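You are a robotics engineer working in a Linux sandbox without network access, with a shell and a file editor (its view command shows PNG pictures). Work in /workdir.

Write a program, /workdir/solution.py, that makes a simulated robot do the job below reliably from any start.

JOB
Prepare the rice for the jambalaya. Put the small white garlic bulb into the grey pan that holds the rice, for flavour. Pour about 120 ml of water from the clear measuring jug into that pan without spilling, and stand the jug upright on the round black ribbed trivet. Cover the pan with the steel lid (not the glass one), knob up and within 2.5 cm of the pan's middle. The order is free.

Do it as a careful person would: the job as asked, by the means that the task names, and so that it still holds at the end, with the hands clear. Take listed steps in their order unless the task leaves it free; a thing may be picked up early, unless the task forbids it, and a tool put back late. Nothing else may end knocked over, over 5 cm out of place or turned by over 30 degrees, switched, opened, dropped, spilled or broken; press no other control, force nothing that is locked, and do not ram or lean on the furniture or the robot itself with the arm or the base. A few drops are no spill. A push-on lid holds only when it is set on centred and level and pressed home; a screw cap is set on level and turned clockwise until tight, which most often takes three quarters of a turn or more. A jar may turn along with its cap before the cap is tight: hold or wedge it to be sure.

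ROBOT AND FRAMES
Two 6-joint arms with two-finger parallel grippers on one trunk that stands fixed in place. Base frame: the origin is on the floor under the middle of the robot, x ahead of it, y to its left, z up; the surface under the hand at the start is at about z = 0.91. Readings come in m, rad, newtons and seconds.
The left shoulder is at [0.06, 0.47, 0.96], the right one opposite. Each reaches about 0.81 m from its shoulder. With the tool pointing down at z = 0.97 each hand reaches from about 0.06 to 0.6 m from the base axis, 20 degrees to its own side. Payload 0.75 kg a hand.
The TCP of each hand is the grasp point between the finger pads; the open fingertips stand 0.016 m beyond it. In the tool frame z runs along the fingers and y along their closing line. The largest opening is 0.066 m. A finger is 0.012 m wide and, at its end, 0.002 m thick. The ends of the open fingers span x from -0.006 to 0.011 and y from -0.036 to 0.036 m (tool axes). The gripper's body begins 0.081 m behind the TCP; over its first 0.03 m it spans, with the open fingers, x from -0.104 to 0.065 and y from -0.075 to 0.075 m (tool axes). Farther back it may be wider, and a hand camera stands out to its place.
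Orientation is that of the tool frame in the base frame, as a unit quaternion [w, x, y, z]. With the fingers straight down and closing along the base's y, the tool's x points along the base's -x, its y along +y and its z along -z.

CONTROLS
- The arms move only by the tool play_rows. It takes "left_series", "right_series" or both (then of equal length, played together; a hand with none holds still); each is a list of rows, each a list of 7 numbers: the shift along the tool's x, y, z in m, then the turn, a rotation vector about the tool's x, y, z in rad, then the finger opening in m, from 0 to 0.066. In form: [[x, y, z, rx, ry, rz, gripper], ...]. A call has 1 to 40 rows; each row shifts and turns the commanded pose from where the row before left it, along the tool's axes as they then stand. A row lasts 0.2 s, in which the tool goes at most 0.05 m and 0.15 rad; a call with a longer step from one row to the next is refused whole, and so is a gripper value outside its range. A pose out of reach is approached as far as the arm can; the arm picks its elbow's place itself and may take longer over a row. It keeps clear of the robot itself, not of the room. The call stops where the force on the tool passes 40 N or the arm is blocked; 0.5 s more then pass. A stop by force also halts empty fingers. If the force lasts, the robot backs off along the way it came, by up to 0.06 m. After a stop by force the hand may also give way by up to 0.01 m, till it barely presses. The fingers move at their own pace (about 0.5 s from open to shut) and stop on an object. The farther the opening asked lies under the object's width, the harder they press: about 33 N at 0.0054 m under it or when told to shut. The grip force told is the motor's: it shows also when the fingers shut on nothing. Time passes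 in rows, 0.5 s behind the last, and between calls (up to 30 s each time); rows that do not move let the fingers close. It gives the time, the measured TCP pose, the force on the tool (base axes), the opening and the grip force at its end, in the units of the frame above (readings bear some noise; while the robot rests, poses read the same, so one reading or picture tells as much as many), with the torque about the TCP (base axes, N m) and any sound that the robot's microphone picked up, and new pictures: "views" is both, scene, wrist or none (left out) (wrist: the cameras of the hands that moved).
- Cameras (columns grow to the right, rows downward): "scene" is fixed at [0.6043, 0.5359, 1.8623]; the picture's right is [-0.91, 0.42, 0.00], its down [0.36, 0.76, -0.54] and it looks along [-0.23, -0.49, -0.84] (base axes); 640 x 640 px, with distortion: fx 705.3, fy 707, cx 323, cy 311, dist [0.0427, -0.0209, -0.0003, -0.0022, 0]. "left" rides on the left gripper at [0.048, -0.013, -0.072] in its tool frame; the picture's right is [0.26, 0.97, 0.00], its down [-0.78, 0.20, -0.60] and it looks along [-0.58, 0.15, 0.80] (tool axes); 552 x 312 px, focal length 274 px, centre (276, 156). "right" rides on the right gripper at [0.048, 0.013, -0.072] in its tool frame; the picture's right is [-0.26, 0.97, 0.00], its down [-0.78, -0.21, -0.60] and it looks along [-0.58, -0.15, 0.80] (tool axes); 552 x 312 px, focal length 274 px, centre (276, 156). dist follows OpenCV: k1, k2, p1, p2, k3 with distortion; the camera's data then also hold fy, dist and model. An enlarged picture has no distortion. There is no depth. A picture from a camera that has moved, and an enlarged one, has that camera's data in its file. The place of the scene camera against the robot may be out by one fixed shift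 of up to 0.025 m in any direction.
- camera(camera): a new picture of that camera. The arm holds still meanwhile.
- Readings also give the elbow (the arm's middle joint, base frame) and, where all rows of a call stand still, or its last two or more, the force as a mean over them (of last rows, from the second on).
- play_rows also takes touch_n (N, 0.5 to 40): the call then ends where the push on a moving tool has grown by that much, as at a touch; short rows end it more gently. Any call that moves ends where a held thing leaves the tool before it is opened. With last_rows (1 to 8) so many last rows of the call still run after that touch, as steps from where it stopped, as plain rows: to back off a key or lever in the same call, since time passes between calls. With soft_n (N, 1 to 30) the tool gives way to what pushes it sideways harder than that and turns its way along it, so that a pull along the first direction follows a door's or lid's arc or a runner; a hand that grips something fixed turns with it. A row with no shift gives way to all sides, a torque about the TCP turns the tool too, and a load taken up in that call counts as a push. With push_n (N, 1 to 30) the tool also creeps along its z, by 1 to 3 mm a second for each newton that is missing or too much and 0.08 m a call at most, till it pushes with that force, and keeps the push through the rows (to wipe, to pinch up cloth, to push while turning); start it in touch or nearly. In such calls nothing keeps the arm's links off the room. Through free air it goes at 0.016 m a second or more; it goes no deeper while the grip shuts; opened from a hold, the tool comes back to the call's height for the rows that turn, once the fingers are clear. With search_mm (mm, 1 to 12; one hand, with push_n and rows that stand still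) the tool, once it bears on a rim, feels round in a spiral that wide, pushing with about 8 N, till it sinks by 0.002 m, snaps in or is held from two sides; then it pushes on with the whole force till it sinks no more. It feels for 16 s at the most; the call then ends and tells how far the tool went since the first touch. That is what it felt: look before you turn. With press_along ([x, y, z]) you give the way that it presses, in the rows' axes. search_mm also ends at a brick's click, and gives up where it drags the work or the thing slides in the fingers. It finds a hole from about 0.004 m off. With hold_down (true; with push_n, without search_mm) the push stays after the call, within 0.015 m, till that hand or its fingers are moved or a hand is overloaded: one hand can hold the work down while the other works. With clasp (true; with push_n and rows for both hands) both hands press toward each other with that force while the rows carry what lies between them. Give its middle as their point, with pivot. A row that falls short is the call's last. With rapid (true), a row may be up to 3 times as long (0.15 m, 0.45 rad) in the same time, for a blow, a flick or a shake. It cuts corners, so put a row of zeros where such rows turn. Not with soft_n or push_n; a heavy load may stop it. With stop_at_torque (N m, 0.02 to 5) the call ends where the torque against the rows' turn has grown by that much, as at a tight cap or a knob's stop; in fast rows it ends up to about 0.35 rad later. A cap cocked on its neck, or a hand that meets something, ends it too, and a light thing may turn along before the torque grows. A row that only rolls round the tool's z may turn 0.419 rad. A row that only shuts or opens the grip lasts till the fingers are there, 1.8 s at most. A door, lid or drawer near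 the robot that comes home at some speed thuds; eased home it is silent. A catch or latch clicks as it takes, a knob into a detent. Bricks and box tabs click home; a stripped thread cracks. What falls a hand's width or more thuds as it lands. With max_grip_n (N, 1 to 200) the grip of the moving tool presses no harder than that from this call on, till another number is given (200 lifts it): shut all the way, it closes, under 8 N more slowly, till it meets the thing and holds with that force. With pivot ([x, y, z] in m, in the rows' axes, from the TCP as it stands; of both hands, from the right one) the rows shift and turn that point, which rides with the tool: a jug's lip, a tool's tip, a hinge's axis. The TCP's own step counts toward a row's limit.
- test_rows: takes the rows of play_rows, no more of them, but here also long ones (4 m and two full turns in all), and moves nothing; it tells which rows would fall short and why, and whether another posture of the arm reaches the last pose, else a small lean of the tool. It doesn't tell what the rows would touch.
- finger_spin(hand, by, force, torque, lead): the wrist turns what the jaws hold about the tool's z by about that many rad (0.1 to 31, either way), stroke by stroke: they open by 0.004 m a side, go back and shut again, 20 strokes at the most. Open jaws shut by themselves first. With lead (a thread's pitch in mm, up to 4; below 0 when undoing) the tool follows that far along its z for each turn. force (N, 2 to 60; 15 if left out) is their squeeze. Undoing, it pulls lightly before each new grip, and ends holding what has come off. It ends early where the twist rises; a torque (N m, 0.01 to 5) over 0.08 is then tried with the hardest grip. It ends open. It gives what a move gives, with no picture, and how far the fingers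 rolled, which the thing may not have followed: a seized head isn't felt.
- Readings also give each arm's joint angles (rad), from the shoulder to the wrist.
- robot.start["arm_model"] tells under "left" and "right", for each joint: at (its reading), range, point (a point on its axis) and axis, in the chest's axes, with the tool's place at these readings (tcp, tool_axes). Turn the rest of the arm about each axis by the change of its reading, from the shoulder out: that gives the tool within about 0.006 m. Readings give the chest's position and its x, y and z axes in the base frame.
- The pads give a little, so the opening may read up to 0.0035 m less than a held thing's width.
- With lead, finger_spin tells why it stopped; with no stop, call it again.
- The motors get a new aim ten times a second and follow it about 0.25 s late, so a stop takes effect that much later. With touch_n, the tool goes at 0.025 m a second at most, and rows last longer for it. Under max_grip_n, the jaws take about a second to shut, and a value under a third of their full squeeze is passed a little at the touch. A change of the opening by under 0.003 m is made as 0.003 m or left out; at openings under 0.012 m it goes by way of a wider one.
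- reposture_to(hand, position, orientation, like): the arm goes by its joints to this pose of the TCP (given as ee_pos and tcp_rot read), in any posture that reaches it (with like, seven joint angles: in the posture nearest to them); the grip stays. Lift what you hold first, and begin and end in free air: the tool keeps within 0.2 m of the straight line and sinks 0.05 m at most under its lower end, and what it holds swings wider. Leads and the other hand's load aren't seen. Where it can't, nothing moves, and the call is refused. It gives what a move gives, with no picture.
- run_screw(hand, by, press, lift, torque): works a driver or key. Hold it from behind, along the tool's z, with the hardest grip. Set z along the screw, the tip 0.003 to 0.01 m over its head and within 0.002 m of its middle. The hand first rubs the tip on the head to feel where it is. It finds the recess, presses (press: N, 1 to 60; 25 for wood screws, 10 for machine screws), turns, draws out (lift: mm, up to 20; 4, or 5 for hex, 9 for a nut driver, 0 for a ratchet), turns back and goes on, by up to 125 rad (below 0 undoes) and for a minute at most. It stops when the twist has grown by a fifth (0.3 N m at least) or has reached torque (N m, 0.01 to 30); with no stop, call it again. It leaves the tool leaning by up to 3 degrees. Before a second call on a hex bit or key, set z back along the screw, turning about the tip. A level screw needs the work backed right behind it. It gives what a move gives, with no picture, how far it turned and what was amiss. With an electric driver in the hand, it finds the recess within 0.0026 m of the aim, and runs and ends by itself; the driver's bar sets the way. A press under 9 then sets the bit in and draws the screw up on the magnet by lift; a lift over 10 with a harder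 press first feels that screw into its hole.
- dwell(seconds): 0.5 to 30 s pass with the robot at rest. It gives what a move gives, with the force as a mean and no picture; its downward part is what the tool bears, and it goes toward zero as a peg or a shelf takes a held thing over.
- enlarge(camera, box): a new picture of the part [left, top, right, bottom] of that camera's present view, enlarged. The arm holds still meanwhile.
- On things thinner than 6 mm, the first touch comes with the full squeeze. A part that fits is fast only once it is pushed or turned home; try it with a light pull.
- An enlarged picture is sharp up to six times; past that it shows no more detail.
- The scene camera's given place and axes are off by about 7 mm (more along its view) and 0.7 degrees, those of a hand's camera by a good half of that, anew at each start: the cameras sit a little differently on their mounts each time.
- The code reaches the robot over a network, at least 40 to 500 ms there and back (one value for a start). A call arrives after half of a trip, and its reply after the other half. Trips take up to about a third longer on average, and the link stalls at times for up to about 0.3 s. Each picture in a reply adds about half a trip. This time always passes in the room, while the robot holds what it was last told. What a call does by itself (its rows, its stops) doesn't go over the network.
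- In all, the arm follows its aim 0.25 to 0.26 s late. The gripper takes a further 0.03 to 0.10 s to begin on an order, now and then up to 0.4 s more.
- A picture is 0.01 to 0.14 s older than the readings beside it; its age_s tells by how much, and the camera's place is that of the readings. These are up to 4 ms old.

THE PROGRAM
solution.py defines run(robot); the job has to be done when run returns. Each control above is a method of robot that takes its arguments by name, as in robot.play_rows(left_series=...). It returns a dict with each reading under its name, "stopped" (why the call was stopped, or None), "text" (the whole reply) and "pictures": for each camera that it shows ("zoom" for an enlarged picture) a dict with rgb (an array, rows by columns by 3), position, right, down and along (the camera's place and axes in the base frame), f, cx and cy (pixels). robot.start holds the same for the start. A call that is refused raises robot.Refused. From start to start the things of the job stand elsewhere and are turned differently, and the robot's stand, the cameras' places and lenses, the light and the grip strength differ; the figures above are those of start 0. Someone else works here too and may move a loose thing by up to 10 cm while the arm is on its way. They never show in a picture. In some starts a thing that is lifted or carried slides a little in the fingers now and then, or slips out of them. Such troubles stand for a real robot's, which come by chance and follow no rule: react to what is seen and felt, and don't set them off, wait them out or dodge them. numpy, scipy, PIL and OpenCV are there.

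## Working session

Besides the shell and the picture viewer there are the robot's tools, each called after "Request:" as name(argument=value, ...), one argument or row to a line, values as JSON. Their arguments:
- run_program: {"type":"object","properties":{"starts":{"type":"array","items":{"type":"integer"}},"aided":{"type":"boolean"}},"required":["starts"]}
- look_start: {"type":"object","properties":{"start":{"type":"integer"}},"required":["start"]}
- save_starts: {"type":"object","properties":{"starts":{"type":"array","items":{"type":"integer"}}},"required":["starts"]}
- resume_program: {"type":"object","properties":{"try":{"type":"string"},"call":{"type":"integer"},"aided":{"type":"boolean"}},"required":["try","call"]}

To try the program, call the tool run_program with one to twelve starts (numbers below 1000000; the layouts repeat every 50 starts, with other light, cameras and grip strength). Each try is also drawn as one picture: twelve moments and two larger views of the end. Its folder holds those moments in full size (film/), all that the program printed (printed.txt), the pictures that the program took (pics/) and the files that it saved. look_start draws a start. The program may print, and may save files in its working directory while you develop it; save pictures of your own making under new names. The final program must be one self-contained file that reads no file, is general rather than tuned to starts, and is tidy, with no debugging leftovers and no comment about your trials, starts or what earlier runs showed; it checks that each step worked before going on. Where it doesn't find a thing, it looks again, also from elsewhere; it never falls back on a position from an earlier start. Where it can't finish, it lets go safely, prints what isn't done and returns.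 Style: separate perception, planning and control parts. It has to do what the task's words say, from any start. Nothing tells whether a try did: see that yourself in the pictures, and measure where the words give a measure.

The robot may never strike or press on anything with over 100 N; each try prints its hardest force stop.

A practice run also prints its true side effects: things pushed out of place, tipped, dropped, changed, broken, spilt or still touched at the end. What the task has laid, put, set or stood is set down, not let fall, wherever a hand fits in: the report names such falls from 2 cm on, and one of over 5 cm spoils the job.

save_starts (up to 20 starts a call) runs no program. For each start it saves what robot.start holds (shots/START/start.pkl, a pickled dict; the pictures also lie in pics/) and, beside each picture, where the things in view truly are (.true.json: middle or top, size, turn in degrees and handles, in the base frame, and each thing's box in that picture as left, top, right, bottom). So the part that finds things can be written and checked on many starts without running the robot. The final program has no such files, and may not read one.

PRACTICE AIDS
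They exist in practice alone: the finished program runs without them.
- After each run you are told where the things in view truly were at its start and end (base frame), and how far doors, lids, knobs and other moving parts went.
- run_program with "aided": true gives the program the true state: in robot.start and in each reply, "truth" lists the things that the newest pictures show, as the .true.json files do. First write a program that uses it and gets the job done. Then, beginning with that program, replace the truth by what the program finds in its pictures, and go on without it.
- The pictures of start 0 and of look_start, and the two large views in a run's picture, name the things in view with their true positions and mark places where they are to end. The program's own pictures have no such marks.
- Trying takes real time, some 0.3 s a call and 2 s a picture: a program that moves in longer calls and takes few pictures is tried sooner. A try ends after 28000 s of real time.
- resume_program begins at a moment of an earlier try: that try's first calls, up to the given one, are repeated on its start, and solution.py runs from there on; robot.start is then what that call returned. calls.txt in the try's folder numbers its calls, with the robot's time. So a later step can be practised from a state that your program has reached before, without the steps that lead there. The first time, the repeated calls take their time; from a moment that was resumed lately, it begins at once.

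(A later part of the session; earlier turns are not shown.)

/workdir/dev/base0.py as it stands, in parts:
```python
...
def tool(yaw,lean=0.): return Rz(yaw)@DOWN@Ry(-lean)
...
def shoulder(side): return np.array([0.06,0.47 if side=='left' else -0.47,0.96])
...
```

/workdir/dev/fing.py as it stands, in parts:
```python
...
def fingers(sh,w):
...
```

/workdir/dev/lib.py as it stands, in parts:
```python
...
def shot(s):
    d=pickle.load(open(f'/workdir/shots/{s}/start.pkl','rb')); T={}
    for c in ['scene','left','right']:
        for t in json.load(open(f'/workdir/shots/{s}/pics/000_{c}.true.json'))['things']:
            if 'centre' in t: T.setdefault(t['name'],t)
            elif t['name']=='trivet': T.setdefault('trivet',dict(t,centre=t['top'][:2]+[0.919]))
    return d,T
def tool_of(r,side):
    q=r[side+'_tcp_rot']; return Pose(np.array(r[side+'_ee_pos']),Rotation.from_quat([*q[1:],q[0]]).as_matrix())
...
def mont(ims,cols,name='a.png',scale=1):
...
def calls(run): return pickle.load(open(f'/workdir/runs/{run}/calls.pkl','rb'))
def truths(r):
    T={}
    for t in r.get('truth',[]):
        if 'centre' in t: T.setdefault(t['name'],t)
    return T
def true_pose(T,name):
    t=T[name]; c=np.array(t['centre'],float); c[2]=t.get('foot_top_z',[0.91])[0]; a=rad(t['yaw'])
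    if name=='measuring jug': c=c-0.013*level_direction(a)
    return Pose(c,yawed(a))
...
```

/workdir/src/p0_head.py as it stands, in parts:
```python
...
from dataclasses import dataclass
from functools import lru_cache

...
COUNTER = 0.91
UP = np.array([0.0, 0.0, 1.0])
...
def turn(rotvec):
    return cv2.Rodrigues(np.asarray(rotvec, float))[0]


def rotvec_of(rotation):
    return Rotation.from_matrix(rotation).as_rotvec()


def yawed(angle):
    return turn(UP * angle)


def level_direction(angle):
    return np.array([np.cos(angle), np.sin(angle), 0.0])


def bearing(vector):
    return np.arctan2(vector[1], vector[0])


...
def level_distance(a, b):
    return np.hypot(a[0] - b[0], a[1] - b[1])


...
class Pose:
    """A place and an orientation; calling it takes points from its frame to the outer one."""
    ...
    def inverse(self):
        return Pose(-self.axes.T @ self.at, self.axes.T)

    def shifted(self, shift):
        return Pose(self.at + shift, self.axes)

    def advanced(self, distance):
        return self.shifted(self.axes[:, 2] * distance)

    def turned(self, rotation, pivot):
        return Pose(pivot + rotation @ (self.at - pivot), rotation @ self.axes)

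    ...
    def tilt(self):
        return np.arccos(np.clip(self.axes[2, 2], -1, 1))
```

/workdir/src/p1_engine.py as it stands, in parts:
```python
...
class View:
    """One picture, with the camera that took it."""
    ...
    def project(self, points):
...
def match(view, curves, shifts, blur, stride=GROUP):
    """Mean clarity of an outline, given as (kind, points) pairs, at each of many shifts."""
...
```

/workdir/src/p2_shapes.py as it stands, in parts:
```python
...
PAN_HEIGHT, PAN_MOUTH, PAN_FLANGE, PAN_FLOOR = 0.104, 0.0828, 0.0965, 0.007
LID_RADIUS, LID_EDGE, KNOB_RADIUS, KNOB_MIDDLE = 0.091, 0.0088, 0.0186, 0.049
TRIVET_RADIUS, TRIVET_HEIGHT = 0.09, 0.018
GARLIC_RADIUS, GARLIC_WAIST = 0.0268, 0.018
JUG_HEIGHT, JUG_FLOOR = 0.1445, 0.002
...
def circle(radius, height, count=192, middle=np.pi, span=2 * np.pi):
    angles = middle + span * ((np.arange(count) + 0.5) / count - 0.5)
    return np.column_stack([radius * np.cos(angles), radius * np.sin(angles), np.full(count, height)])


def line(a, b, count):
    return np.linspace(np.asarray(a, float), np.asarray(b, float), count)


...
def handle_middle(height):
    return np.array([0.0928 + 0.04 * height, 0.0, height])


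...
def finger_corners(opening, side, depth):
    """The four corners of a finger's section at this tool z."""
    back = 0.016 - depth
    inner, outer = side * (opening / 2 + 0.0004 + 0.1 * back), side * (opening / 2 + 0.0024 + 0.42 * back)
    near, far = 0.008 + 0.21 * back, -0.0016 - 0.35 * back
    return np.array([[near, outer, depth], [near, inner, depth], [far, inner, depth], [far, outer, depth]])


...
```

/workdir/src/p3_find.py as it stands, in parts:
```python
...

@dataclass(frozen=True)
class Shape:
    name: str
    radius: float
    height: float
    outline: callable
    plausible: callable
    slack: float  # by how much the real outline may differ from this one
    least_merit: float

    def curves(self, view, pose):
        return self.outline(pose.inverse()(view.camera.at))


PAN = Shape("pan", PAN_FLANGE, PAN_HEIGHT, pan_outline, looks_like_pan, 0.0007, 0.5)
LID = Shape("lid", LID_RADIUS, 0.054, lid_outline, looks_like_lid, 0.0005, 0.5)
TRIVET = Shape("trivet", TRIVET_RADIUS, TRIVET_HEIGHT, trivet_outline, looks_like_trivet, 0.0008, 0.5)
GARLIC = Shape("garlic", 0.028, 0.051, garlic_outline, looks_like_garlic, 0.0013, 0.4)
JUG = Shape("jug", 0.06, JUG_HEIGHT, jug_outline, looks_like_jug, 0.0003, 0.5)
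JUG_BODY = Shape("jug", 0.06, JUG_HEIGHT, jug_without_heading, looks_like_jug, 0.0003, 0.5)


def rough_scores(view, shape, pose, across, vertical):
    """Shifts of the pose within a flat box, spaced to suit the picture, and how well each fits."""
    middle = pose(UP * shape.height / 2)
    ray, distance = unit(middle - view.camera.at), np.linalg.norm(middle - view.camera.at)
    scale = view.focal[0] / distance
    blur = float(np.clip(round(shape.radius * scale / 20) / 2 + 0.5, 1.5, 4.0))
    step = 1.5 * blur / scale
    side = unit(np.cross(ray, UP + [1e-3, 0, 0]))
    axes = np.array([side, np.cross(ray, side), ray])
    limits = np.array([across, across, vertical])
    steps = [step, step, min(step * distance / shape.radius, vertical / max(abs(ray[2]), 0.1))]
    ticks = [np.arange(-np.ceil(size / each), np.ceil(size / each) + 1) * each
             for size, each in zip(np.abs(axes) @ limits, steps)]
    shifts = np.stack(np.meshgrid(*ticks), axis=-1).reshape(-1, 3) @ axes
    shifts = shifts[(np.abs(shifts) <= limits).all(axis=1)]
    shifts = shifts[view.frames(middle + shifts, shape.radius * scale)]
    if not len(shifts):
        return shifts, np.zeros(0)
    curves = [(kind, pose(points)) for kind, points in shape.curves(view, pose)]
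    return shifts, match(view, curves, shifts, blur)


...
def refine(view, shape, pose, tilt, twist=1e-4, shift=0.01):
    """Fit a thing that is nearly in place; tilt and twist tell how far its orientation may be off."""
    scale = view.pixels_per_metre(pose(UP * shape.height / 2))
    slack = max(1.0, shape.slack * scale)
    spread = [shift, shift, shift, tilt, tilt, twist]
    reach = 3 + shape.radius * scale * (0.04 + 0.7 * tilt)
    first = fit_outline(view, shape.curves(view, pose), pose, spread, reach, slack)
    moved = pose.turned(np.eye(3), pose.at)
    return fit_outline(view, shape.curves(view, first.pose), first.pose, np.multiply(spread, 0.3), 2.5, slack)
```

```bash
cd /workdir
cat > src/p5_plan.py <<'E'


# ======================================================================================
# Planning: kinematics, clearance and the choice of poses
# ======================================================================================

UPPER_ARM, FOREARM, HAND_LENGTH, ELBOW_BEND = 0.3059, 0.3, 0.1997, 0.1965
JOINT_LOW = np.array([-3.05, -1.815, 0.035, -3.05, -1.83, -3.05])
JOINT_HIGH = np.array([3.05, 1.22, 3.1, 3.05, 2.199, 3.05])
EASY_REACH, FULL_REACH = 0.582, 0.601  # from shoulder to wrist
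TRAVEL_HEIGHT = COUNTER + 0.22  # of an empty hand
CARRY_HEIGHT = COUNTER + PAN_HEIGHT + 0.03  # of the underside of a carried thing
FULLY_OPEN, HANDLE_OPENING = 0.066, 0.031
STANDOFF = 0.12
PAD = np.array([0.003, 0.0, 0.0])  # the middle between the finger pads, in the tool frame
SIDE_SIGN = {"left": 1, "right": -1}


def shoulder_of(side):
    return np.array([0.06, 0.47 * SIDE_SIGN[side], 0.96])


def tool_axes(heading, lean):
    """Fingers that close level, swung from straight down toward a heading."""
    return yawed(heading) @ np.diag([-1.0, 1.0, -1.0]) @ turn([0, -lean, 0])


def gripping(point, heading, lean, beyond=0.0):
    """The tool pose that has its pads on a point, or some way beyond it."""
    axes = tool_axes(heading, lean)
    return Pose(point - axes @ PAD, axes).advanced(beyond)


def parking_pose(side):
    place = np.array([0.23, 0.6 * SIDE_SIGN[side], COUNTER + 0.28])
    return Pose(place, tool_axes(bearing(place - shoulder_of(side)), 0.0))


def joint_angles(side, places, axes):
    """Joint angles for many tool poses, and the wrist's place from the shoulder."""
    wrist = places - axes[:, :, 2] * HAND_LENGTH - shoulder_of(side)
    span = np.clip(np.linalg.norm(wrist, axis=1), 0.05, UPPER_ARM + FOREARM - 1e-6)
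    swing = np.arctan2(wrist[:, 1], wrist[:, 0])
    lift = (np.arctan2(np.hypot(wrist[:, 0], wrist[:, 1]), wrist[:, 2]) - ELBOW_BEND
            - np.arccos((UPPER_ARM ** 2 + span ** 2 - FOREARM ** 2) / (2 * UPPER_ARM * span)))
    elbow = np.pi + ELBOW_BEND - np.arccos((UPPER_ARM ** 2 + FOREARM ** 2 - span ** 2) / (2 * UPPER_ARM * FOREARM))
    rest = Rotation.from_euler("ZY", np.column_stack([swing, lift + elbow])).inv().as_matrix() @ axes
    roll, spin = np.arctan2(rest[:, 1, 2], rest[:, 0, 2]), np.arctan2(rest[:, 2, 1], -rest[:, 2, 0])
    return np.column_stack([swing, lift, elbow, roll, np.arccos(np.clip(rest[:, 2, 2], -1, 1)), spin]), wrist


def in_steps(route, distance, angle):
    """Places and axes along a route of poses, no farther apart than a distance and an angle."""
    places, axes = [route[0].at[None]], [route[0].axes[None]]
    for a, b in zip(route, route[1:]):
        swing = rotvec_of(b.axes @ a.axes.T)
        count = int(max(np.linalg.norm(b.at - a.at) / distance, np.linalg.norm(swing) / angle)) + 1
        shares = np.arange(1, count + 1)[:, None] / count
        places.append(a.at + shares * (b.at - a.at))
        axes.append(Rotation.from_rotvec(shares * swing).as_matrix() @ a.axes)
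    return np.concatenate(places), np.concatenate(axes)


def penalty(value, fine, fatal):
    """Nothing while a value is fine, up to 1 as it nears the fatal one, and infinite beyond."""
    share = (value - fine) / (fatal - fine)
    return np.inf if share > 1 else max(share, 0.0) ** 2


@lru_cache(maxsize=None)
def hand_points(opening):
    """Points along all edges of the hand's blocks."""
    edges = []
    for front, back in hand_blocks(opening):
        edges += [*zip(front, back), *zip(front, np.roll(front, 1, axis=0)), *zip(back, np.roll(back, 1, axis=0))]
    return np.concatenate([line(a, b, int(np.linalg.norm(b - a) / 0.012) + 2) for a, b in edges])


def clearance(points, obstacles):
    """The least distance from some points to upright cylinders and tubes on the counter."""
    least = np.inf
    for obstacle in obstacles:
        radial = np.hypot(points[..., 0] - obstacle.at[0], points[..., 1] - obstacle.at[1])
        beside = np.maximum(radial - obstacle.radius, obstacle.hollow - radial)
        above = points[..., 2] - COUNTER - obstacle.height
        gaps = np.hypot(np.maximum(beside, 0), np.maximum(above, 0)) + np.minimum(np.maximum(beside, above), 0)
        least = min(least, gaps.min())
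    return least


@dataclass
class Load:
    """A thing in the fingers."""
    shape: Shape
    held_at: np.ndarray  # the TCP in the thing's frame
    axes: np.ndarray  # the thing's axes in the tool frame

    @classmethod
    def taken(cls, shape, thing, tool):
        return cls(shape, thing.inverse()(tool.at), tool.axes.T @ thing.axes)

    @property
    def in_tool(self):
        return Pose(-self.axes @ self.held_at, self.axes)

    def tool_for(self, thing):
        return thing @ self.in_tool.inverse()


@dataclass
class Plan:
    cost: float
    route: list  # tool poses; the last is the goal
    thing: Pose = None  # where the held thing is at the goal


def cheapest(plans):
    return min(plans, key=lambda plan: plan.cost)


def pouring_pose(pan, heading, tilt):
    """The jug, tilted about its lip, which comes in over the pan as the jug's belly lifts."""
    degrees = np.degrees(tilt)
    back = np.interp(degrees, [0, 25, 45], [0.12, 0.075, 0.02])
    height = np.interp(degrees, [0, 25, 42, 60], [0.175, 0.135, 0.092, 0.065])
    axes = yawed(heading) @ turn([0, -tilt, 0])
    return Pose(pan.at + back * level_direction(heading) + UP * (PAN_HEIGHT + height) - axes @ JUG_LIP, axes)


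def water_kept(tilt):
    """How much water the jug can hold at a tilt."""
    heights = np.linspace(JUG_FLOOR, JUG_HEIGHT, 200)
    radii = 0.0474 + 0.07 * heights
    chord = np.clip((-0.064 + (JUG_HEIGHT - heights) / np.tan(tilt)) / radii, -1, 1)
    areas = radii ** 2 * (np.arcsin(chord) + chord * np.sqrt(1 - chord ** 2) + np.pi / 2)
    return 1e6 * areas.mean() * (JUG_HEIGHT - JUG_FLOOR)


def tilt_keeping(volume):
    tilts = rad(np.arange(85.0, 15.0, -0.5))
    return np.interp(volume, [water_kept(tilt) for tilt in tilts], tilts)


class Planner:
    """Chooses routes for one arm among the things as they now stand."""

    def __init__(self, side, offset, world, eye):
        self.side, self.offset, self.world, self.eye = side, offset, world, eye
        self.shoulder = shoulder_of(side) + offset

    def strain(self, places, axes):
        joints, wrist = joint_angles(self.side, places - self.offset, axes)
        jumps = np.abs(np.diff(joints, axis=0, prepend=joints[:1]))
        return (penalty(np.linalg.norm(wrist, axis=1).max(), EASY_REACH, FULL_REACH)
                + penalty(np.hypot(wrist[:, 0], wrist[:, 1]).min(), 0.18, 0.11)
                + penalty(np.minimum(joints - JOINT_LOW, JOINT_HIGH - joints).min(), 0.3, 0.05)
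                + penalty(joints[:, 4].min(), 0.5, 0.17) + penalty(jumps.max(), 0.5, 1.0) + 0.015 * jumps.sum())

    def cost(self, route, opening, load=None, besides=None, room=0.035):
        """How awkward a route is for the arm, and how close it takes hand and load to other things."""
        places, axes = in_steps(route, 0.025, 0.12)
        cost = self.strain(places, axes)
        if cost == np.inf:
            return cost
        points = hand_points(opening)
        if load:
            points = np.concatenate([points, load.in_tool(load.shape.hull)])
        points = (points @ axes.transpose(0, 2, 1) + places[:, None]).astype(np.float32)
        obstacles = self.world.obstacles(besides=load.shape if load else besides)
        lowest = points[:, :len(hand_points(opening)), 2].min() - COUNTER
        return cost + 2 * penalty(clearance(points, obstacles), room, 0.002) + penalty(lowest, 0.008, 0.0)

    def heading_to(self, place):
        return bearing(place - self.shoulder)

    def overreach(self, pose):
        """How much too far out the wrist lies for an easy reach."""
        wrist = pose.advanced(-HAND_LENGTH).at - self.shoulder
        return max(np.hypot(wrist[0], wrist[1]) - np.sqrt(max(EASY_REACH ** 2 - wrist[2] ** 2, 0.04)), 0.0)

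    def raised(self, pose, rise):
        """A pose lifted, and drawn toward the shoulder as far as an easy reach needs."""
        pose = pose.shifted(UP * max(rise, 0.0))
        return pose.shifted(-self.overreach(pose) * level_direction(self.heading_to(pose.advanced(-HAND_LENGTH).at)))

    def leaning_for_reach(self, point, heading, least):
        poses = [gripping(point, heading, lean) for lean in np.arange(least, rad(80), rad(3))]
        return next((pose for pose in poses if self.overreach(pose) == 0), poses[-1])

    def travel(self, start, goal):
        """A route for the empty hand, over everything; it may turn the hand first or last."""
        up, over = (self.raised(pose, TRAVEL_HEIGHT - pose.at[2]) for pose in (start, goal))
        halfway = (up.at + over.at) / 2
        vias = [[]] + [[self.raised(Pose(halfway, tool_axes(self.heading_to(halfway) + rad(swing), rad(35))), 0)]
                       for swing in (-60, 0, 60)]
        routes = [[start, up, *via, over, goal] for via in vias]
        return cheapest(Plan(self.cost(route, FULLY_OPEN, room=0.02), route) for route in routes)

    def lift(self, tool, load):
        rise = CARRY_HEIGHT - (tool @ load.in_tool)(load.shape.hull)[:, 2].min()
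        return [tool, tool.shifted(UP * np.clip(rise, 0, 0.015)), self.raised(tool, rise)]

    def best_grasp(self, start, shape, grasps, opening, afterwards):
        """Of (cost, pose) grasps, the one that best suits the way there and what follows."""
        rated = []
        for cost, grasp in grasps:
            load = Load.taken(shape, self.world[shape], grasp)
            cost += self.cost([grasp.advanced(-STANDOFF), grasp], opening, besides=shape)
            rated.append((cost + self.cost(self.lift(grasp, load), opening, load), grasp, load))
        best = Plan(np.inf, [])
        for cost, grasp, load in sorted(rated, key=lambda each: each[0]):
            if cost >= best.cost:
                break
            way = self.travel(start, grasp.advanced(-STANDOFF))
            if cost + way.cost < best.cost:
                later = afterwards(self.lift(grasp, load)[-1], load)
                best = cheapest([best, Plan(cost + way.cost + later, way.route + [grasp])])
        return best

    def grasps_from_above(self, point, leans, beyond):
        return [(0.3 * lean + 0.1 * abs(swing), gripping(point, self.heading_to(point) + swing, lean, beyond))
                for lean in rad(leans) for swing in rad([0, -20, 20, -40, 40, -65, 65])]

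    def garlic_grasp(self, start):
        grasps = self.grasps_from_above(self.world[GARLIC](UP * GARLIC_WAIST), [10, 25, 40, 55], -0.006)
        return self.best_grasp(start, GARLIC, grasps, FULLY_OPEN, lambda tool, load: 0.0)

    def lid_grasp(self, start):
        grasps = self.grasps_from_above(self.world[LID](UP * KNOB_MIDDLE), [15, 25, 35, 43, 50, 56, 62, 68], 0.0)
        return self.best_grasp(start, LID, grasps, FULLY_OPEN,
                               lambda tool, load: self.set_down(tool, load, self.world.lid_seat).cost)

    def jug_grasp(self, start):
        """The fingers come from the side and close on the flat faces of the handle."""
        jug = self.world[JUG]
        grasps = [(abs(lean - rad(68)), gripping(jug(handle_middle(0.092)), jug.yaw + side * np.pi / 2, lean, 0.006))
                  for lean in rad([42, 50, 58, 68, 78]) for side in (1, -1)]

        def afterwards(tool, load):
            pour = self.pour(tool, load)
            return pour.cost + self.set_down(pour.route[-1], load, self.world.jug_seat).cost

        return self.best_grasp(start, JUG, grasps, HANDLE_OPENING, afterwards)

    def into_pan(self, start, load):
        """The route that takes the garlic as low into the pan as the hand can go."""
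        pan, plans = self.world[PAN], []
        heading = self.heading_to(pan.at)
        for aside in np.arange(-0.035, 0.031, 0.005):
            spot = pan.at + aside * level_direction(heading)
            for height in np.arange(PAN_FLOOR + GARLIC_WAIST + 0.006, PAN_HEIGHT, 0.004):
                bottom = self.leaning_for_reach(spot + UP * height - 0.012 * level_direction(heading), heading, 0.0)
                bottom = bottom.shifted(0.012 * level_direction(heading))
                if clearance(bottom(hand_points(FULLY_OPEN)), self.world.obstacles(besides=GARLIC)) > 0.004:
                    lean = np.arccos(-bottom.axes[2, 2])
                    entry = self.leaning_for_reach(spot + UP * (PAN_HEIGHT + 0.06), heading, lean)
                    route = [*self.lift(start, load), entry, bottom]
                    plans.append(Plan(self.cost(route, FULLY_OPEN, load, room=0.003) + 150 * height, route))
                    break
        return cheapest(plans + [Plan(np.inf, [])])

    def hidden_share(self, tool, thing, shape):
        """How much of a held thing the hand hides from the scene camera."""
        rays = thing(shape.hull) - self.eye
        hand = tool(hand_points(HANDLE_OPENING)) - self.eye
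        along = rays @ hand.T / np.linalg.norm(rays, axis=1)[:, None]
        aside = (hand ** 2).sum(axis=1) - along ** 2
        return ((aside < 0.018 ** 2) & (along < np.linalg.norm(rays, axis=1)[:, None])).any(axis=1).mean()

    def pour(self, start, load):
        """The route to the place beside the pan from which the jug is best tipped."""
        plans = []
        for heading in rad(np.arange(0, 360, 12)):
            jugs = [pouring_pose(self.world[PAN], heading, rad(tilt)) for tilt in (0, 25, 45, 60, 72)]
            sweep = [load.tool_for(jug) for jug in jugs]
            cost = self.cost(sweep, HANDLE_OPENING, load, room=0.012)
            if cost < np.inf:
                route = [*self.lift(start, load), sweep[0]]
                cost += self.cost(route, HANDLE_OPENING, load, room=0.02) + self.hidden_share(sweep[0], jugs[0], JUG)
                plans.append(Plan(cost, route, jugs[0]))
        return cheapest(plans + [Plan(np.inf, [start])])

    def set_down(self, start, load, seat):
        """The route to a pose just over a seat, with the thing turned so that the hand can leave."""
        plans = []
        for heading in rad(np.arange(0, 360, 12)):
            thing = Pose(seat + UP * HOVER, yawed(heading))
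            hover = load.tool_for(thing)
            down = hover.shifted(-UP * HOVER)
            cost = self.cost([hover, down, down.advanced(-0.07)], load.shape.opening, besides=load.shape, room=0.025)
            if cost < np.inf:
                route = [*self.lift(start, load), self.lift(hover, load)[-1], hover]
                plans.append(Plan(cost + self.cost(route, load.shape.opening, load, room=0.02), route, thing))
        return cheapest(plans + [Plan(np.inf, [start])])
E
```

```text
(no output)
```

```bash
cd /workdir; python3 - <<'E'
import re
p='src/p0_head.py'; s=open(p).read()
s=s.replace("from functools import lru_cache","from functools import cached_property, lru_cache")
open(p,'w').write(s)
p='src/p2_shapes.py'; s=open(p).read()
s+='''

def hand_blocks(opening):
    """The convex parts of a hand in the tool frame, each as its front and its back corners."""
    def box(xs, ys, zs):
        return np.array([[[xs[i], ys[j], z] for i, j in [(0, 0), (0, 1), (1, 1), (1, 0)]] for z in zs])

    fingers = [np.array([finger_corners(opening, side, z) for z in (0.016, -0.05)]) for side in (1, -1)]
    roots = box((-0.025, 0.022), (-opening / 2 - 0.03, opening / 2 + 0.03), (-0.05, -0.081))
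    rail = box((-0.03, 0.03), (-0.075, 0.075), (-0.081, -0.111))
    cameras = [box((0.03, 0.065), (-0.03, 0.03), (-0.075, -0.111)),
               box((-0.104, -0.03), (-0.025, 0.025), (-0.081, -0.13))]
    wrist = box((-0.035, 0.035), (-0.035, 0.035), (-0.111, -0.23))
    return fingers + [roots, rail] + cameras + [wrist]
'''
open(p,'w').write(s)
p='src/p3_find.py'; s=open(p).read()
a=s.index("@dataclass(frozen=True)\nclass Shape"); b=s.index("def rough_scores")
s=s[:a]+'''@dataclass(frozen=True)
class Cylinder:
    x: float
    y: float
    radius: float
    top: float
    bottom: float = 0.0
    hollow: float = -1.0  # the inner radius of a tube


@dataclass(frozen=True, eq=False)
class Shape:
    name: str
    outline: callable
    plausible: callable
    slack: float  # by how much the real outline may differ from this one
    bulk: tuple  # cylinders that enclose it, the widest first
    headed: bool = False  # whether its outline tells which way it is turned

    @property
    def radius(self):
        return self.bulk[0].radius

    @property
    def height(self):
        return max(part.top for part in self.bulk)

    @cached_property
    def hull(self):
        return np.concatenate([circle(part.radius, z, 8 + int(200 * part.radius)) + [part.x, part.y, 0]
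                               for part in self.bulk
                               for z in np.linspace(part.bottom, part.top, 2 + int((part.top - part.bottom) / 0.02))])

    def curves(self, view, pose):
        return self.outline(pose.inverse()(view.camera.at))


JUG_BULK = (Cylinder(0, 0, 0.06, JUG_HEIGHT, 0.09), Cylinder(0, 0, 0.0555, 0.075),
            Cylinder(-0.058, 0, 0.013, JUG_HEIGHT, 0.135), Cylinder(0.094, 0, 0.011, 0.137, 0.03))
JUG = Shape("jug", jug_outline, looks_like_jug, 0.0003, JUG_BULK, headed=True)
JUG_BODY = Shape("jug", jug_without_heading, looks_like_jug, 0.0003, JUG_BULK)
PAN = Shape("pan", pan_outline, looks_like_pan, 0.0007, (Cylinder(0, 0, PAN_FLANGE, PAN_HEIGHT, hollow=PAN_MOUTH),))
LID = Shape("steel lid", lid_outline, looks_like_lid, 0.0005,
            (Cylinder(0, 0, LID_RADIUS, 0.012), Cylinder(0, 0, KNOB_RADIUS, 0.054)))
TRIVET = Shape("trivet", trivet_outline, looks_like_trivet, 0.0008, (Cylinder(0, 0, TRIVET_RADIUS, TRIVET_HEIGHT),))
GARLIC = Shape("garlic", garlic_outline, looks_like_garlic, 0.0013,
               (Cylinder(0, 0, GARLIC_RADIUS, 0.03, 0.008), Cylinder(0, 0, 0.014, 0.051)))


'''+s[b:]
s=s.replace("    moved = pose.turned(np.eye(3), pose.at)\n","")
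open(p,'w').write(s)
E
cat > src/p4_world.py <<'E'


class World:
    """Where the things stand. A thing that is in a hand has no entry."""

    def __init__(self):
        self.poses, self.clutter = {}, []

    def __getitem__(self, shape):
        return self.poses[shape]

    @property
    def lid_seat(self):
        return self[PAN].at + UP * (PAN_HEIGHT - LID_EDGE)

    @property
    def jug_seat(self):
        return self[TRIVET].at + UP * TRIVET_HEIGHT

    def obstacles(self, besides=None):
        """Cylinders with their tops measured from the counter."""
        return self.clutter + [
            Cylinder(*pose([part.x, part.y, 0])[:2], part.radius, part.top + pose.at[2] - COUNTER, hollow=part.hollow)
            for shape, pose in self.poses.items() if shape is not besides for part in shape.bulk]
E
python3 - <<'E'
p='/workdir/src/p5_plan.py'; s=open(p).read()
s=s.replace("points[..., 0] - obstacle.at[0], points[..., 1] - obstacle.at[1]","points[..., 0] - obstacle.x, points[..., 1] - obstacle.y").replace("obstacle.height","obstacle.top")
s=s.replace("STANDOFF = 0.12\n","STANDOFF, HOVER = 0.12, 0.04\n").replace("PAN_HEIGHT + 0.03  #","PAN_HEIGHT + 0.04  #")
s=s.replace('''    shape: Shape
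    held_at''','''    shape: Shape
    opening: float  # of the fingers when they are clear of it
    held_at''').replace('''def taken(cls, shape, thing, tool):
        return cls(shape, thing''','''def taken(cls, shape, opening, thing, tool):
        return cls(shape, opening, thing''').replace("Load.taken(shape, self","Load.taken(shape, opening, self").replace("load.shape.opening","load.opening")
open(p,'w').write(s)
E
cat > dev/plan.py <<'E'
exec(open('/workdir/dev/lib.py').read())
N={'rice pan':PAN,'steel lid':LID,'trivet':TRIVET,'garlic bulb':GARLIC,'measuring jug':JUG}
def world_of(T):
    w=World()
    for n,sh in N.items(): w.poses[sh]=true_pose(T,n)
    for n,t in T.items():
        if n not in N and n!='lid': w.clutter.append(Cylinder(*t['centre'][:2],t['size'][0]/2,t['foot_top_z'][1]-COUNTER))
    return w
deg=lambda a:int(round(np.degrees(a)))
def hl(p): return f'h{deg(bearing(-p.axes[:,0]*[1,1,0]+p.axes[:,2]*[1,1,0]))} l{deg(np.arccos(-p.axes[2,2]))}'
if __name__=='__main__' and len(sys.argv)>2:
  for s in range(int(sys.argv[2]),int(sys.argv[3])):
    d,T=shot(s); w=world_of(T); eye=np.array(d['pictures']['scene']['position']); o=f'{s}:'; t0=time.time()
    L=Planner('left',np.zeros(3),w,eye); R=Planner('right',np.zeros(3),w,eye)
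    if 'g' in sys.argv[1]:
        p=L.garlic_grasp(parking_pose('left')); o+=f' G {p.cost:.1f}'
        if p.route:
            g=p.route[-1]; ld=Load.taken(GARLIC,FULLY_OPEN,w[GARLIC],g); q=L.into_pan(g,ld); o+=f' {hl(g)} in {q.cost:.1f}'
            if q.route: b=q.route[-1]; o+=f' {hl(b)} fall {((b@ld.in_tool)(UP*GARLIC_WAIST)[2]-0.917-0.019)*1000:.0f} off {level_distance(b.at,w[PAN].at)*1000:.0f}'
    if 'l' in sys.argv[1]:
        p=L.lid_grasp(parking_pose('left')); o+=f' L {p.cost:.1f}'
        if p.route: o+=' '+hl(p.route[-1])
    if 'j' in sys.argv[1]:
        p=R.jug_grasp(parking_pose('right')); o+=f' J yaw {deg(w[JUG].yaw)} {p.cost:.1f}'
        if p.route:
            g=p.route[-1]; ld=Load.taken(JUG,HANDLE_OPENING,w[JUG],g); q=R.pour(g,ld); u=R.set_down(q.route[-1],ld,w.jug_seat)
            o+=f' {hl(g)} pour {deg(q.thing.yaw)} {q.cost:.1f} hid {R.hidden_share(q.route[-1],q.thing,JUG):.2f} triv {deg(u.thing.yaw)} {u.cost:.1f}'
    print(o,f'{time.time()-t0:.1f}s',flush=True)
E
(python3 dev/plan.py gl 0 25 > /tmp/a.txt &  python3 dev/plan.py gl 25 50 > /tmp/b.txt; wait); cat /tmp/a.txt /tmp/b.txt
```

```text
0: G 0.4 h-33 l10 in 11.6 h-47 l30 fall 44 off 12 L 0.7 h-42 l50 1.7s
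1: G 0.4 h-32 l10 in 6.6 h-48 l21 fall 11 off 23 L 0.5 h-23 l35 1.3s
2: G 0.4 h-42 l10 in 7.8 h-44 l27 fall 20 off 28 L 0.6 h-43 l43 1.5s
3: G 0.5 h-53 l10 in 4.7 h-51 l0 fall -1 off 7 L 0.5 h-20 l35 0.8s
4: G 0.4 h-39 l10 in 5.9 h-58 l21 fall 7 off 33 L 0.5 h-19 l35 1.4s
5: G 0.4 h-39 l10 in 6.0 h-52 l21 fall 7 off 33 L 0.5 h-26 l35 1.3s
6: G 0.4 h-19 l10 in 4.7 h-47 l6 fall -1 off 3 L 0.5 h-18 l25 1.2s
7: G 0.4 h-25 l10 in 4.7 h-49 l0 fall -1 off 7 L 0.6 h-16 l43 0.8s
8: G 0.5 h-24 l25 in 4.7 h-38 l0 fall -1 off 2 L 0.5 h-10 l25 0.9s
9: G 0.4 h-26 l10 in 4.7 h-53 l0 fall -1 off 7 L 0.5 h-17 l25 1.2s
10: G 0.4 h-26 l10 in 11.0 h-45 l24 fall 40 off 17 L 0.7 h-31 l50 1.4s
11: G 0.5 h-36 l25 in 12.3 h-46 l36 fall 48 off 8 L 0.8 h-55 l56 1.6s
12: G 0.5 h-50 l25 in 13.4 h-45 l42 fall 57 off 8 L 0.9 h-56 l62 1.3s
13: G 0.4 h-40 l10 in 12.1 h-49 l36 fall 48 off 8 L 0.8 h-70 l56 1.7s
14: G 0.4 h-19 l10 in 4.7 h-50 l0 fall -1 off 2 L 0.5 h-5 l25 1.3s
15: G 0.4 h-26 l10 in 4.8 h-52 l15 fall -1 off 28 L 1.7 h-45 l68 0.7s
16: G 0.4 h-38 l10 in 11.4 h-48 l30 fall 44 off 7 L 0.7 h-31 l50 1.4s
17: G 0.4 h-32 l10 in 12.9 h-46 l39 fall 52 off 8 L 0.9 h-59 l62 1.5s
18: G 0.4 h-26 l10 in 7.3 h-42 l24 fall 16 off 28 L 0.6 h-16 l43 1.2s
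19: G 0.4 h-39 l10 in 7.8 h-50 l27 fall 20 off 28 L 0.6 h-16 l43 0.9s
20: G 0.4 h-24 l10 in 9.2 h-49 l33 fall 28 off 33 L 0.6 h-40 l43 1.6s
21: G 0.6 h-82 l25 in 4.7 h-56 l0 fall -1 off 7 L 0.5 h-21 l25 1.0s
22: G 0.4 h-40 l10 in 12.6 h-49 l39 fall 52 off 8 L 0.8 h-58 l56 1.6s
23: G 0.4 h-23 l10 in 4.9 h-53 l18 fall -1 off 33 L 0.6 h-21 l43 0.7s
24: G 0.4 h-40 l10 in 6.6 h-55 l21 fall 11 off 23 L 0.5 h-19 l35 1.3s
25: G 0.4 h-34 l10 in 4.9 h-49 l18 fall -1 off 33 L 0.6 h-14 l43 0.9s
26: G 0.4 h-40 l10 in 12.2 h-57 l36 fall 48 off 8 L 1.7 h-50 l68 0.7s
27: G 0.4 h-27 l10 in 13.2 h-40 l45 fall 57 off 8 L 0.9 h-58 l62 1.5s
28: G 0.4 h-27 l10 in 4.7 h-47 l0 fall -1 off 2 L 0.5 h-20 l35 0.8s
29: G 0.5 h-53 l25 in 8.6 h-46 l30 fall 24 off 33 L 0.6 h-38 l43 1.5s
30: G 0.4 h-17 l10 in 6.0 h-40 l21 fall 7 off 33 L 0.5 h-14 l35 1.3s
31: G 0.4 h-33 l10 in 12.0 h-51 l36 fall 48 off 8 L 0.7 h-40 l56 1.2s
32: G 0.4 h-37 l10 in 4.7 h-52 l0 fall -1 off 7 L 0.5 h-12 l25 1.1s
33: G 0.4 h-36 l10 in 6.1 h-56 l21 fall 7 off 33 L 0.5 h-23 l35 1.2s
34: G 0.4 h-33 l10 in 11.9 h-44 l33 fall 48 off 12 L 0.7 h3 l50 1.4s
35: G 0.5 h-46 l25 in 4.9 h-55 l18 fall -1 off 33 L 0.6 h-35 l50 0.6s
36: G 0.4 h-36 l10 in 10.7 h-52 l24 fall 40 off 17 L 0.6 h-22 l43 1.0s
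37: G 0.4 h-26 l10 in 4.7 h-52 l0 fall -1 off 2 L 0.5 h-8 l25 1.4s
38: G 0.4 h-42 l10 in 4.7 h-55 l0 fall -1 off 7 L 0.5 h-22 l25 0.8s
39: G 0.6 h-72 l25 in 4.8 h-56 l15 fall -1 off 28 L 0.6 h-22 l43 0.8s
40: G 0.6 h-62 l25 in 9.0 h-52 l33 fall 28 off 33 L 0.6 h-41 l43 1.4s
41: G 0.4 h-48 l10 in 6.1 h-48 l21 fall 7 off 33 L 0.6 h-20 l43 0.9s
42: G 0.4 h-26 l10 in 4.7 h-52 l0 fall -1 off 13 L 0.5 h-16 l35 1.0s
43: G 0.4 h-39 l10 in 4.7 h-45 l0 fall -1 off 2 L 0.5 h-12 l25 1.2s
44: G 0.4 h-38 l10 in 12.1 h-44 l36 fall 48 off 8 L 0.8 h-58 l56 1.8s
45: G 0.4 h-35 l10 in 5.1 h-47 l18 fall -1 off 33 L 0.5 h-16 l35 1.1s
46: G 0.4 h-46 l10 in 6.2 h-54 l21 fall 7 off 33 L 0.6 h-25 l43 0.8s
47: G 0.4 h-34 l10 in 7.4 h-57 l24 fall 16 off 28 L 0.6 h-25 l43 1.1s
48: G 0.4 h-24 l10 in 10.3 h-41 l33 fall 36 off 28 L 0.6 h-29 l43 1.5s
49: G 0.4 h-37 l10 in 11.3 h-44 l30 fall 44 off 7 L 0.7 h-36 l50 1.8s
```

```bash
cd /workdir; grep -h -E "^PAN|^COUNTER" runs/012_start*/printed.txt | cut -c1-220; cat > dev/t.py <<'E'
exec(open('/workdir/dev/lib.py').read())
ims=[]
for run in('012_start3','012_start21'):
    st,C=calls(run); last=st; print(truths(st)['rice pan']['centre'])
    for n,nm,kw,r in C:
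        if 'left_ee_pos' in r: last=r
        if nm=='enlarge': ims.append(r['pictures']['zoom']['rgb'][...,::-1])
mont(ims,3,scale=0.8)
E
python3 dev/t.py; (python3 dev/plan.py j 0 25 > /tmp/a.txt &  python3 dev/plan.py j 25 50 > /tmp/b.txt; wait); cat /tmp/a.txt /tmp/b.txt
```

```text
PAN 30 0.0 stopped in row 14 (left hand): the force on the tool changed by as much as was asked; the commanded pose now lies on the row's line, as far along as the tool got [-0.0004 -0.0013 -0.0337] [0.375, 0.006, 0.962]
PAN 30 0.03 stopped in row 18 (left hand): the force on the tool changed by as much as was asked; the commanded pose now lies on the row's line, as far along as the tool got [ 0.0178 -0.0224 -0.0523] [0.374, 0.006, 0.962
PAN 15 -0.02 stopped in row 17 (left hand): the force on the tool changed by as much as was asked; the commanded pose now lies on the row's line, as far along as the tool got [-0.0105  0.0166 -0.0549] [0.373, 0.006, 0.96
COUNTER None [0.5003 0.5003 1.0129]
PAN 30 0.0 stopped in row 5 (left hand): the force on the tool changed by as much as was asked; the commanded pose now lies on the row's line, as far along as the tool got [0.0016 0.0007 0.0216] [0.3, -0.018, 0.963]
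PAN 30 0.03 stopped in row 6 (left hand): the force on the tool changed by as much as was asked; the commanded pose now lies on the row's line, as far along as the tool got [ 0.031  -0.0296  0.0017] [0.299, -0.018, 0.962
PAN 15 -0.02 stopped in row 5 (left hand): the force on the tool changed by as much as was asked; the commanded pose now lies on the row's line, as far along as the tool got [ 0.0131 -0.0057  0.012 ] [0.3, -0.017, 0.964]
COUNTER None [0.5181 0.478  1.0733]
[0.407, 0.037, 0.962]
[0.375, 0.006, 0.962]
0: J yaw -111 1.7 h-21 l68 pour -96 0.5 hid 0.23 triv -120 0.0 0.5s
1: J yaw -178 1.3 h92 l78 pour -156 0.7 hid 0.62 triv 168 0.0 0.6s
2: J yaw 177 1.2 h87 l78 pour 180 0.5 hid 0.34 triv 156 0.1 0.5s
3: J yaw 98 1.6 h8 l50 pour 156 0.4 hid 0.29 triv 96 0.1 0.6s
4: J yaw -90 1.6 h0 l42 pour -84 0.4 hid 0.28 triv -96 0.0 0.3s
5: J yaw -143 1.2 h127 l42 pour 168 0.4 hid 0.26 triv 120 0.1 0.6s
6: J yaw 77 1.1 h-13 l58 pour 156 0.4 hid 0.25 triv 108 0.1 0.6s
7: J yaw -82 2.8 h8 l50 pour -48 0.5 hid 0.24 triv -60 0.1 0.2s
8: J yaw -77 inf 0.3s
9: J yaw 85 1.6 h-5 l42 pour 168 0.5 hid 0.34 triv 120 0.1 0.6s
10: J yaw -85 inf 0.1s
11: J yaw -1 1.2 h89 l58 pour -72 0.6 hid 0.42 triv -108 0.1 0.3s
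12: J yaw -129 1.2 h-39 l68 pour -96 0.4 hid 0.24 triv -108 0.0 0.4s
13: J yaw -112 1.0 h-22 l68 pour -96 0.3 hid 0.23 triv -120 0.1 0.5s
14: J yaw -115 1.5 h-25 l68 pour -84 0.4 hid 0.25 triv -108 0.0 0.5s
15: J yaw 107 1.2 h17 l50 pour 156 0.4 hid 0.29 triv 96 0.1 0.6s
16: J yaw 99 1.4 h9 l58 pour 144 0.5 hid 0.34 triv 144 0.1 0.6s
17: J yaw -92 1.9 h-2 l68 pour -96 0.5 hid 0.37 triv -108 0.0 0.4s
18: J yaw 89 1.3 h-1 l68 pour 156 0.6 hid 0.24 triv 96 0.1 0.5s
19: J yaw -70 1.3 h20 l42 pour -60 0.5 hid 0.27 triv -72 0.0 0.1s
20: J yaw -90 2.0 h0 l42 pour -60 0.7 hid 0.25 triv -72 0.0 0.3s
21: J yaw -76 2.0 h14 l42 pour -72 0.8 hid 0.65 triv -84 0.0 0.2s
22: J yaw -177 0.9 h93 l68 pour 180 0.6 hid 0.42 triv 144 0.1 0.6s
23: J yaw -40 1.2 h50 l58 pour -96 0.7 hid 0.46 triv -120 0.0 0.6s
24: J yaw -100 2.2 h-10 l42 pour -84 0.6 hid 0.45 triv -96 0.0 0.6s
25: J yaw 109 1.2 h19 l50 pour 156 0.3 hid 0.24 triv 108 0.1 0.6s
26: J yaw -137 1.4 h-47 l68 pour -108 0.3 hid 0.22 triv -132 0.1 0.5s
27: J yaw 71 2.8 h-19 l78 pour 144 1.0 hid 0.17 triv 108 1.3 0.4s
28: J yaw -103 1.2 h-13 l68 pour -84 0.4 hid 0.30 triv -120 0.0 0.4s
29: J yaw 163 1.6 h73 l58 pour 156 0.5 hid 0.33 triv 96 0.1 0.5s
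30: J yaw 149 3.8 h59 l78 pour 180 1.6 hid 0.44 triv 144 0.1 0.4s
31: J yaw -82 2.0 h8 l42 pour -60 1.0 hid 0.83 triv -60 0.0 0.2s
32: J yaw -8 1.4 h82 l58 pour -48 0.8 hid 0.72 triv -48 0.1 0.6s
33: J yaw -70 1.3 h20 l42 pour -72 0.4 hid 0.23 triv -84 0.0 0.2s
34: J yaw -89 3.2 h1 l58 pour -60 0.6 hid 0.23 triv -36 0.1 0.3s
35: J yaw -38 0.9 h52 l58 pour -60 0.3 hid 0.21 triv -60 0.1 0.6s
36: J yaw 47 1.5 h-43 l42 pour 156 0.4 hid 0.26 triv 108 0.1 0.2s
37: J yaw 122 1.8 h32 l50 pour 168 0.5 hid 0.37 triv 120 0.1 0.6s
38: J yaw -101 1.3 h-11 l68 pour -96 0.4 hid 0.32 triv -120 0.1 0.5s
39: J yaw 126 2.0 h36 l42 pour 180 0.5 hid 0.35 triv 120 0.1 0.2s
40: J yaw -87 1.3 h3 l50 pour -84 0.4 hid 0.24 triv -96 0.0 0.4s
41: J yaw -60 2.1 h30 l50 pour -60 0.6 hid 0.26 triv -60 0.0 0.2s
42: J yaw 137 2.0 h47 l42 pour 168 0.8 hid 0.27 triv 120 0.1 0.2s
43: J yaw 99 1.5 h9 l68 pour 156 0.4 hid 0.30 triv 84 0.1 0.6s
44: J yaw -130 2.0 h-40 l68 pour -84 0.8 hid 0.51 triv -108 0.1 0.4s
45: J yaw -84 1.4 h6 l68 pour -84 0.4 hid 0.24 triv -108 0.0 0.5s
46: J yaw -68 1.3 h22 l42 pour -60 0.4 hid 0.28 triv -72 0.0 0.2s
47: J yaw 175 0.8 h85 l68 pour -156 0.3 hid 0.20 triv 156 0.1 0.6s
48: J yaw -3 inf 0.3s
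49: J yaw -61 2.0 h29 l58 pour -60 0.9 hid 0.25 triv -60 0.0 0.4s
```

View /workdir/pics/a.png

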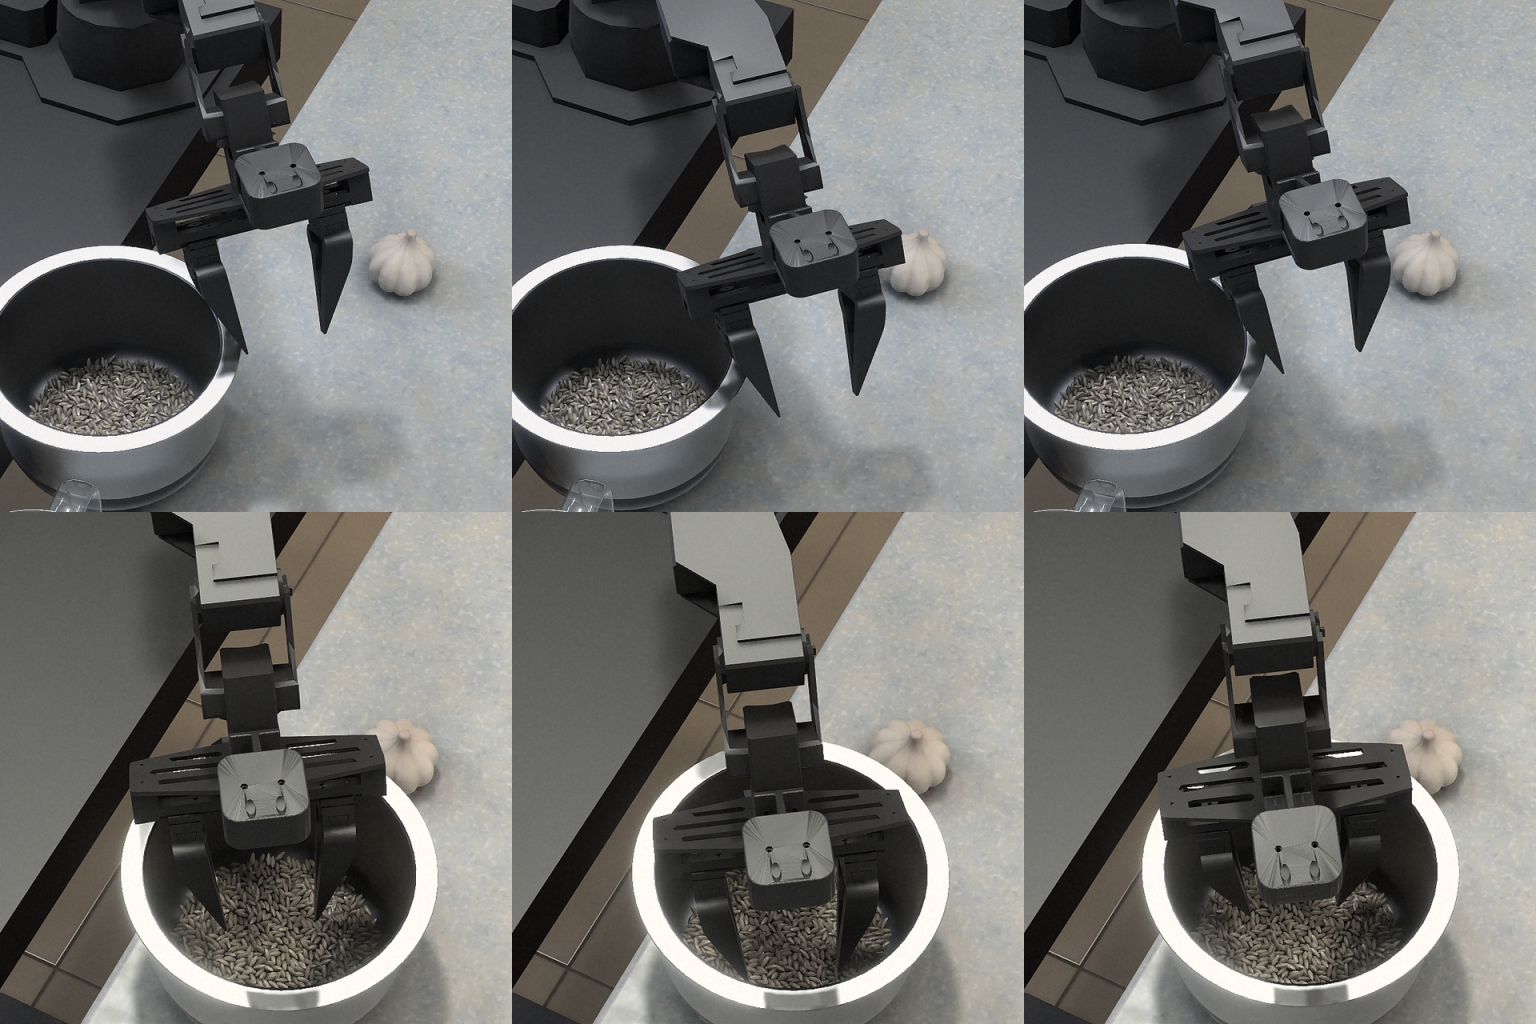

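```bash
cd /workdir; python3 - <<'E'
p='src/p2_shapes.py'; s=open(p).read()
s=s[:s.index("def hand_blocks")]+'''def hand_blocks(opening):
    """The convex parts of a hand in the tool frame, each as the four corners of two opposite faces."""
    def bar(section, half_width):
        return np.array([[[x, y, z] for x, z in section] for y in (-half_width, half_width)])

    def box(low, high, front, back, half_width):
        return bar([(low, front), (high, front), (high, back), (low, back)], half_width)

    blocks = [box(0.03, 0.065, -0.075, -0.111, 0.03), box(-0.033, 0.033, -0.095, -0.23, 0.033),
              bar([(-0.062, -0.112), (-0.102, -0.094), (-0.113, -0.118), (-0.072, -0.137)], 0.022),
              bar([(-0.033, -0.112), (-0.072, -0.125), (-0.072, -0.15), (-0.033, -0.15)], 0.015)]
    for side in (1, -1):
        tip, knuckle = finger_corners(opening, side, 0.016), finger_corners(opening, side, -0.035)
        rail = [box(-0.03, 0.03, -0.081, -0.097, 0.0)[0], box(-0.02, 0.02, -0.081, -0.097, 0.075 * side)[1]]
        blocks += [np.array([tip, knuckle]), np.array([knuckle, knuckle - [0, 0, 0.046]]), np.array(rail)]
    return blocks
'''
open(p,'w').write(s)
E
cat > dev/t.py <<'E'
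exec(open('/workdir/dev/lib.py').read())
ims=[]
for run,ks in(('012_start3',(1,)),('012_start21',(0,2)),('010_start4',(1,5,12))):
    st,C=calls(run); last=st; k=-1; side='left' if '012' in run else 'right'
    for n,nm,kw,r in C:
        if 'left_ee_pos' in r: last=r
        if nm=='enlarge':
            k+=1
            if k not in ks: continue
            v=View(r['pictures']['zoom']); T=tool_of(last,side); w=last[side+'_gripper_width']
            cur=[('step',T(line(a,b,16))) for f,b_ in hand_blocks(w)[2:] for a,b in [*zip(f,b_),*zip(f,np.roll(f,1,0)),*zip(b_,np.roll(b_,1,0))]]
            g=np.mgrid[-30:31:2,-30:31:2,0:1].reshape(3,-1).T/1000@v.camera.axes.T
            s=g[match(v,cur,g,2.0).argmax()]
            im=v.rgb[...,::-1].copy(); im=(255*(im/255)**0.6).astype(np.uint8)
            for kk,p in cur: px=v.project(p+s).round().astype(int); cv2.line(im,tuple(px[0]),tuple(px[-1]),(0,255,0),1)
            ims.append(im)
mont(ims,3,scale=0.8)
E
python3 dev/t.py
```

```text
(no output)
```

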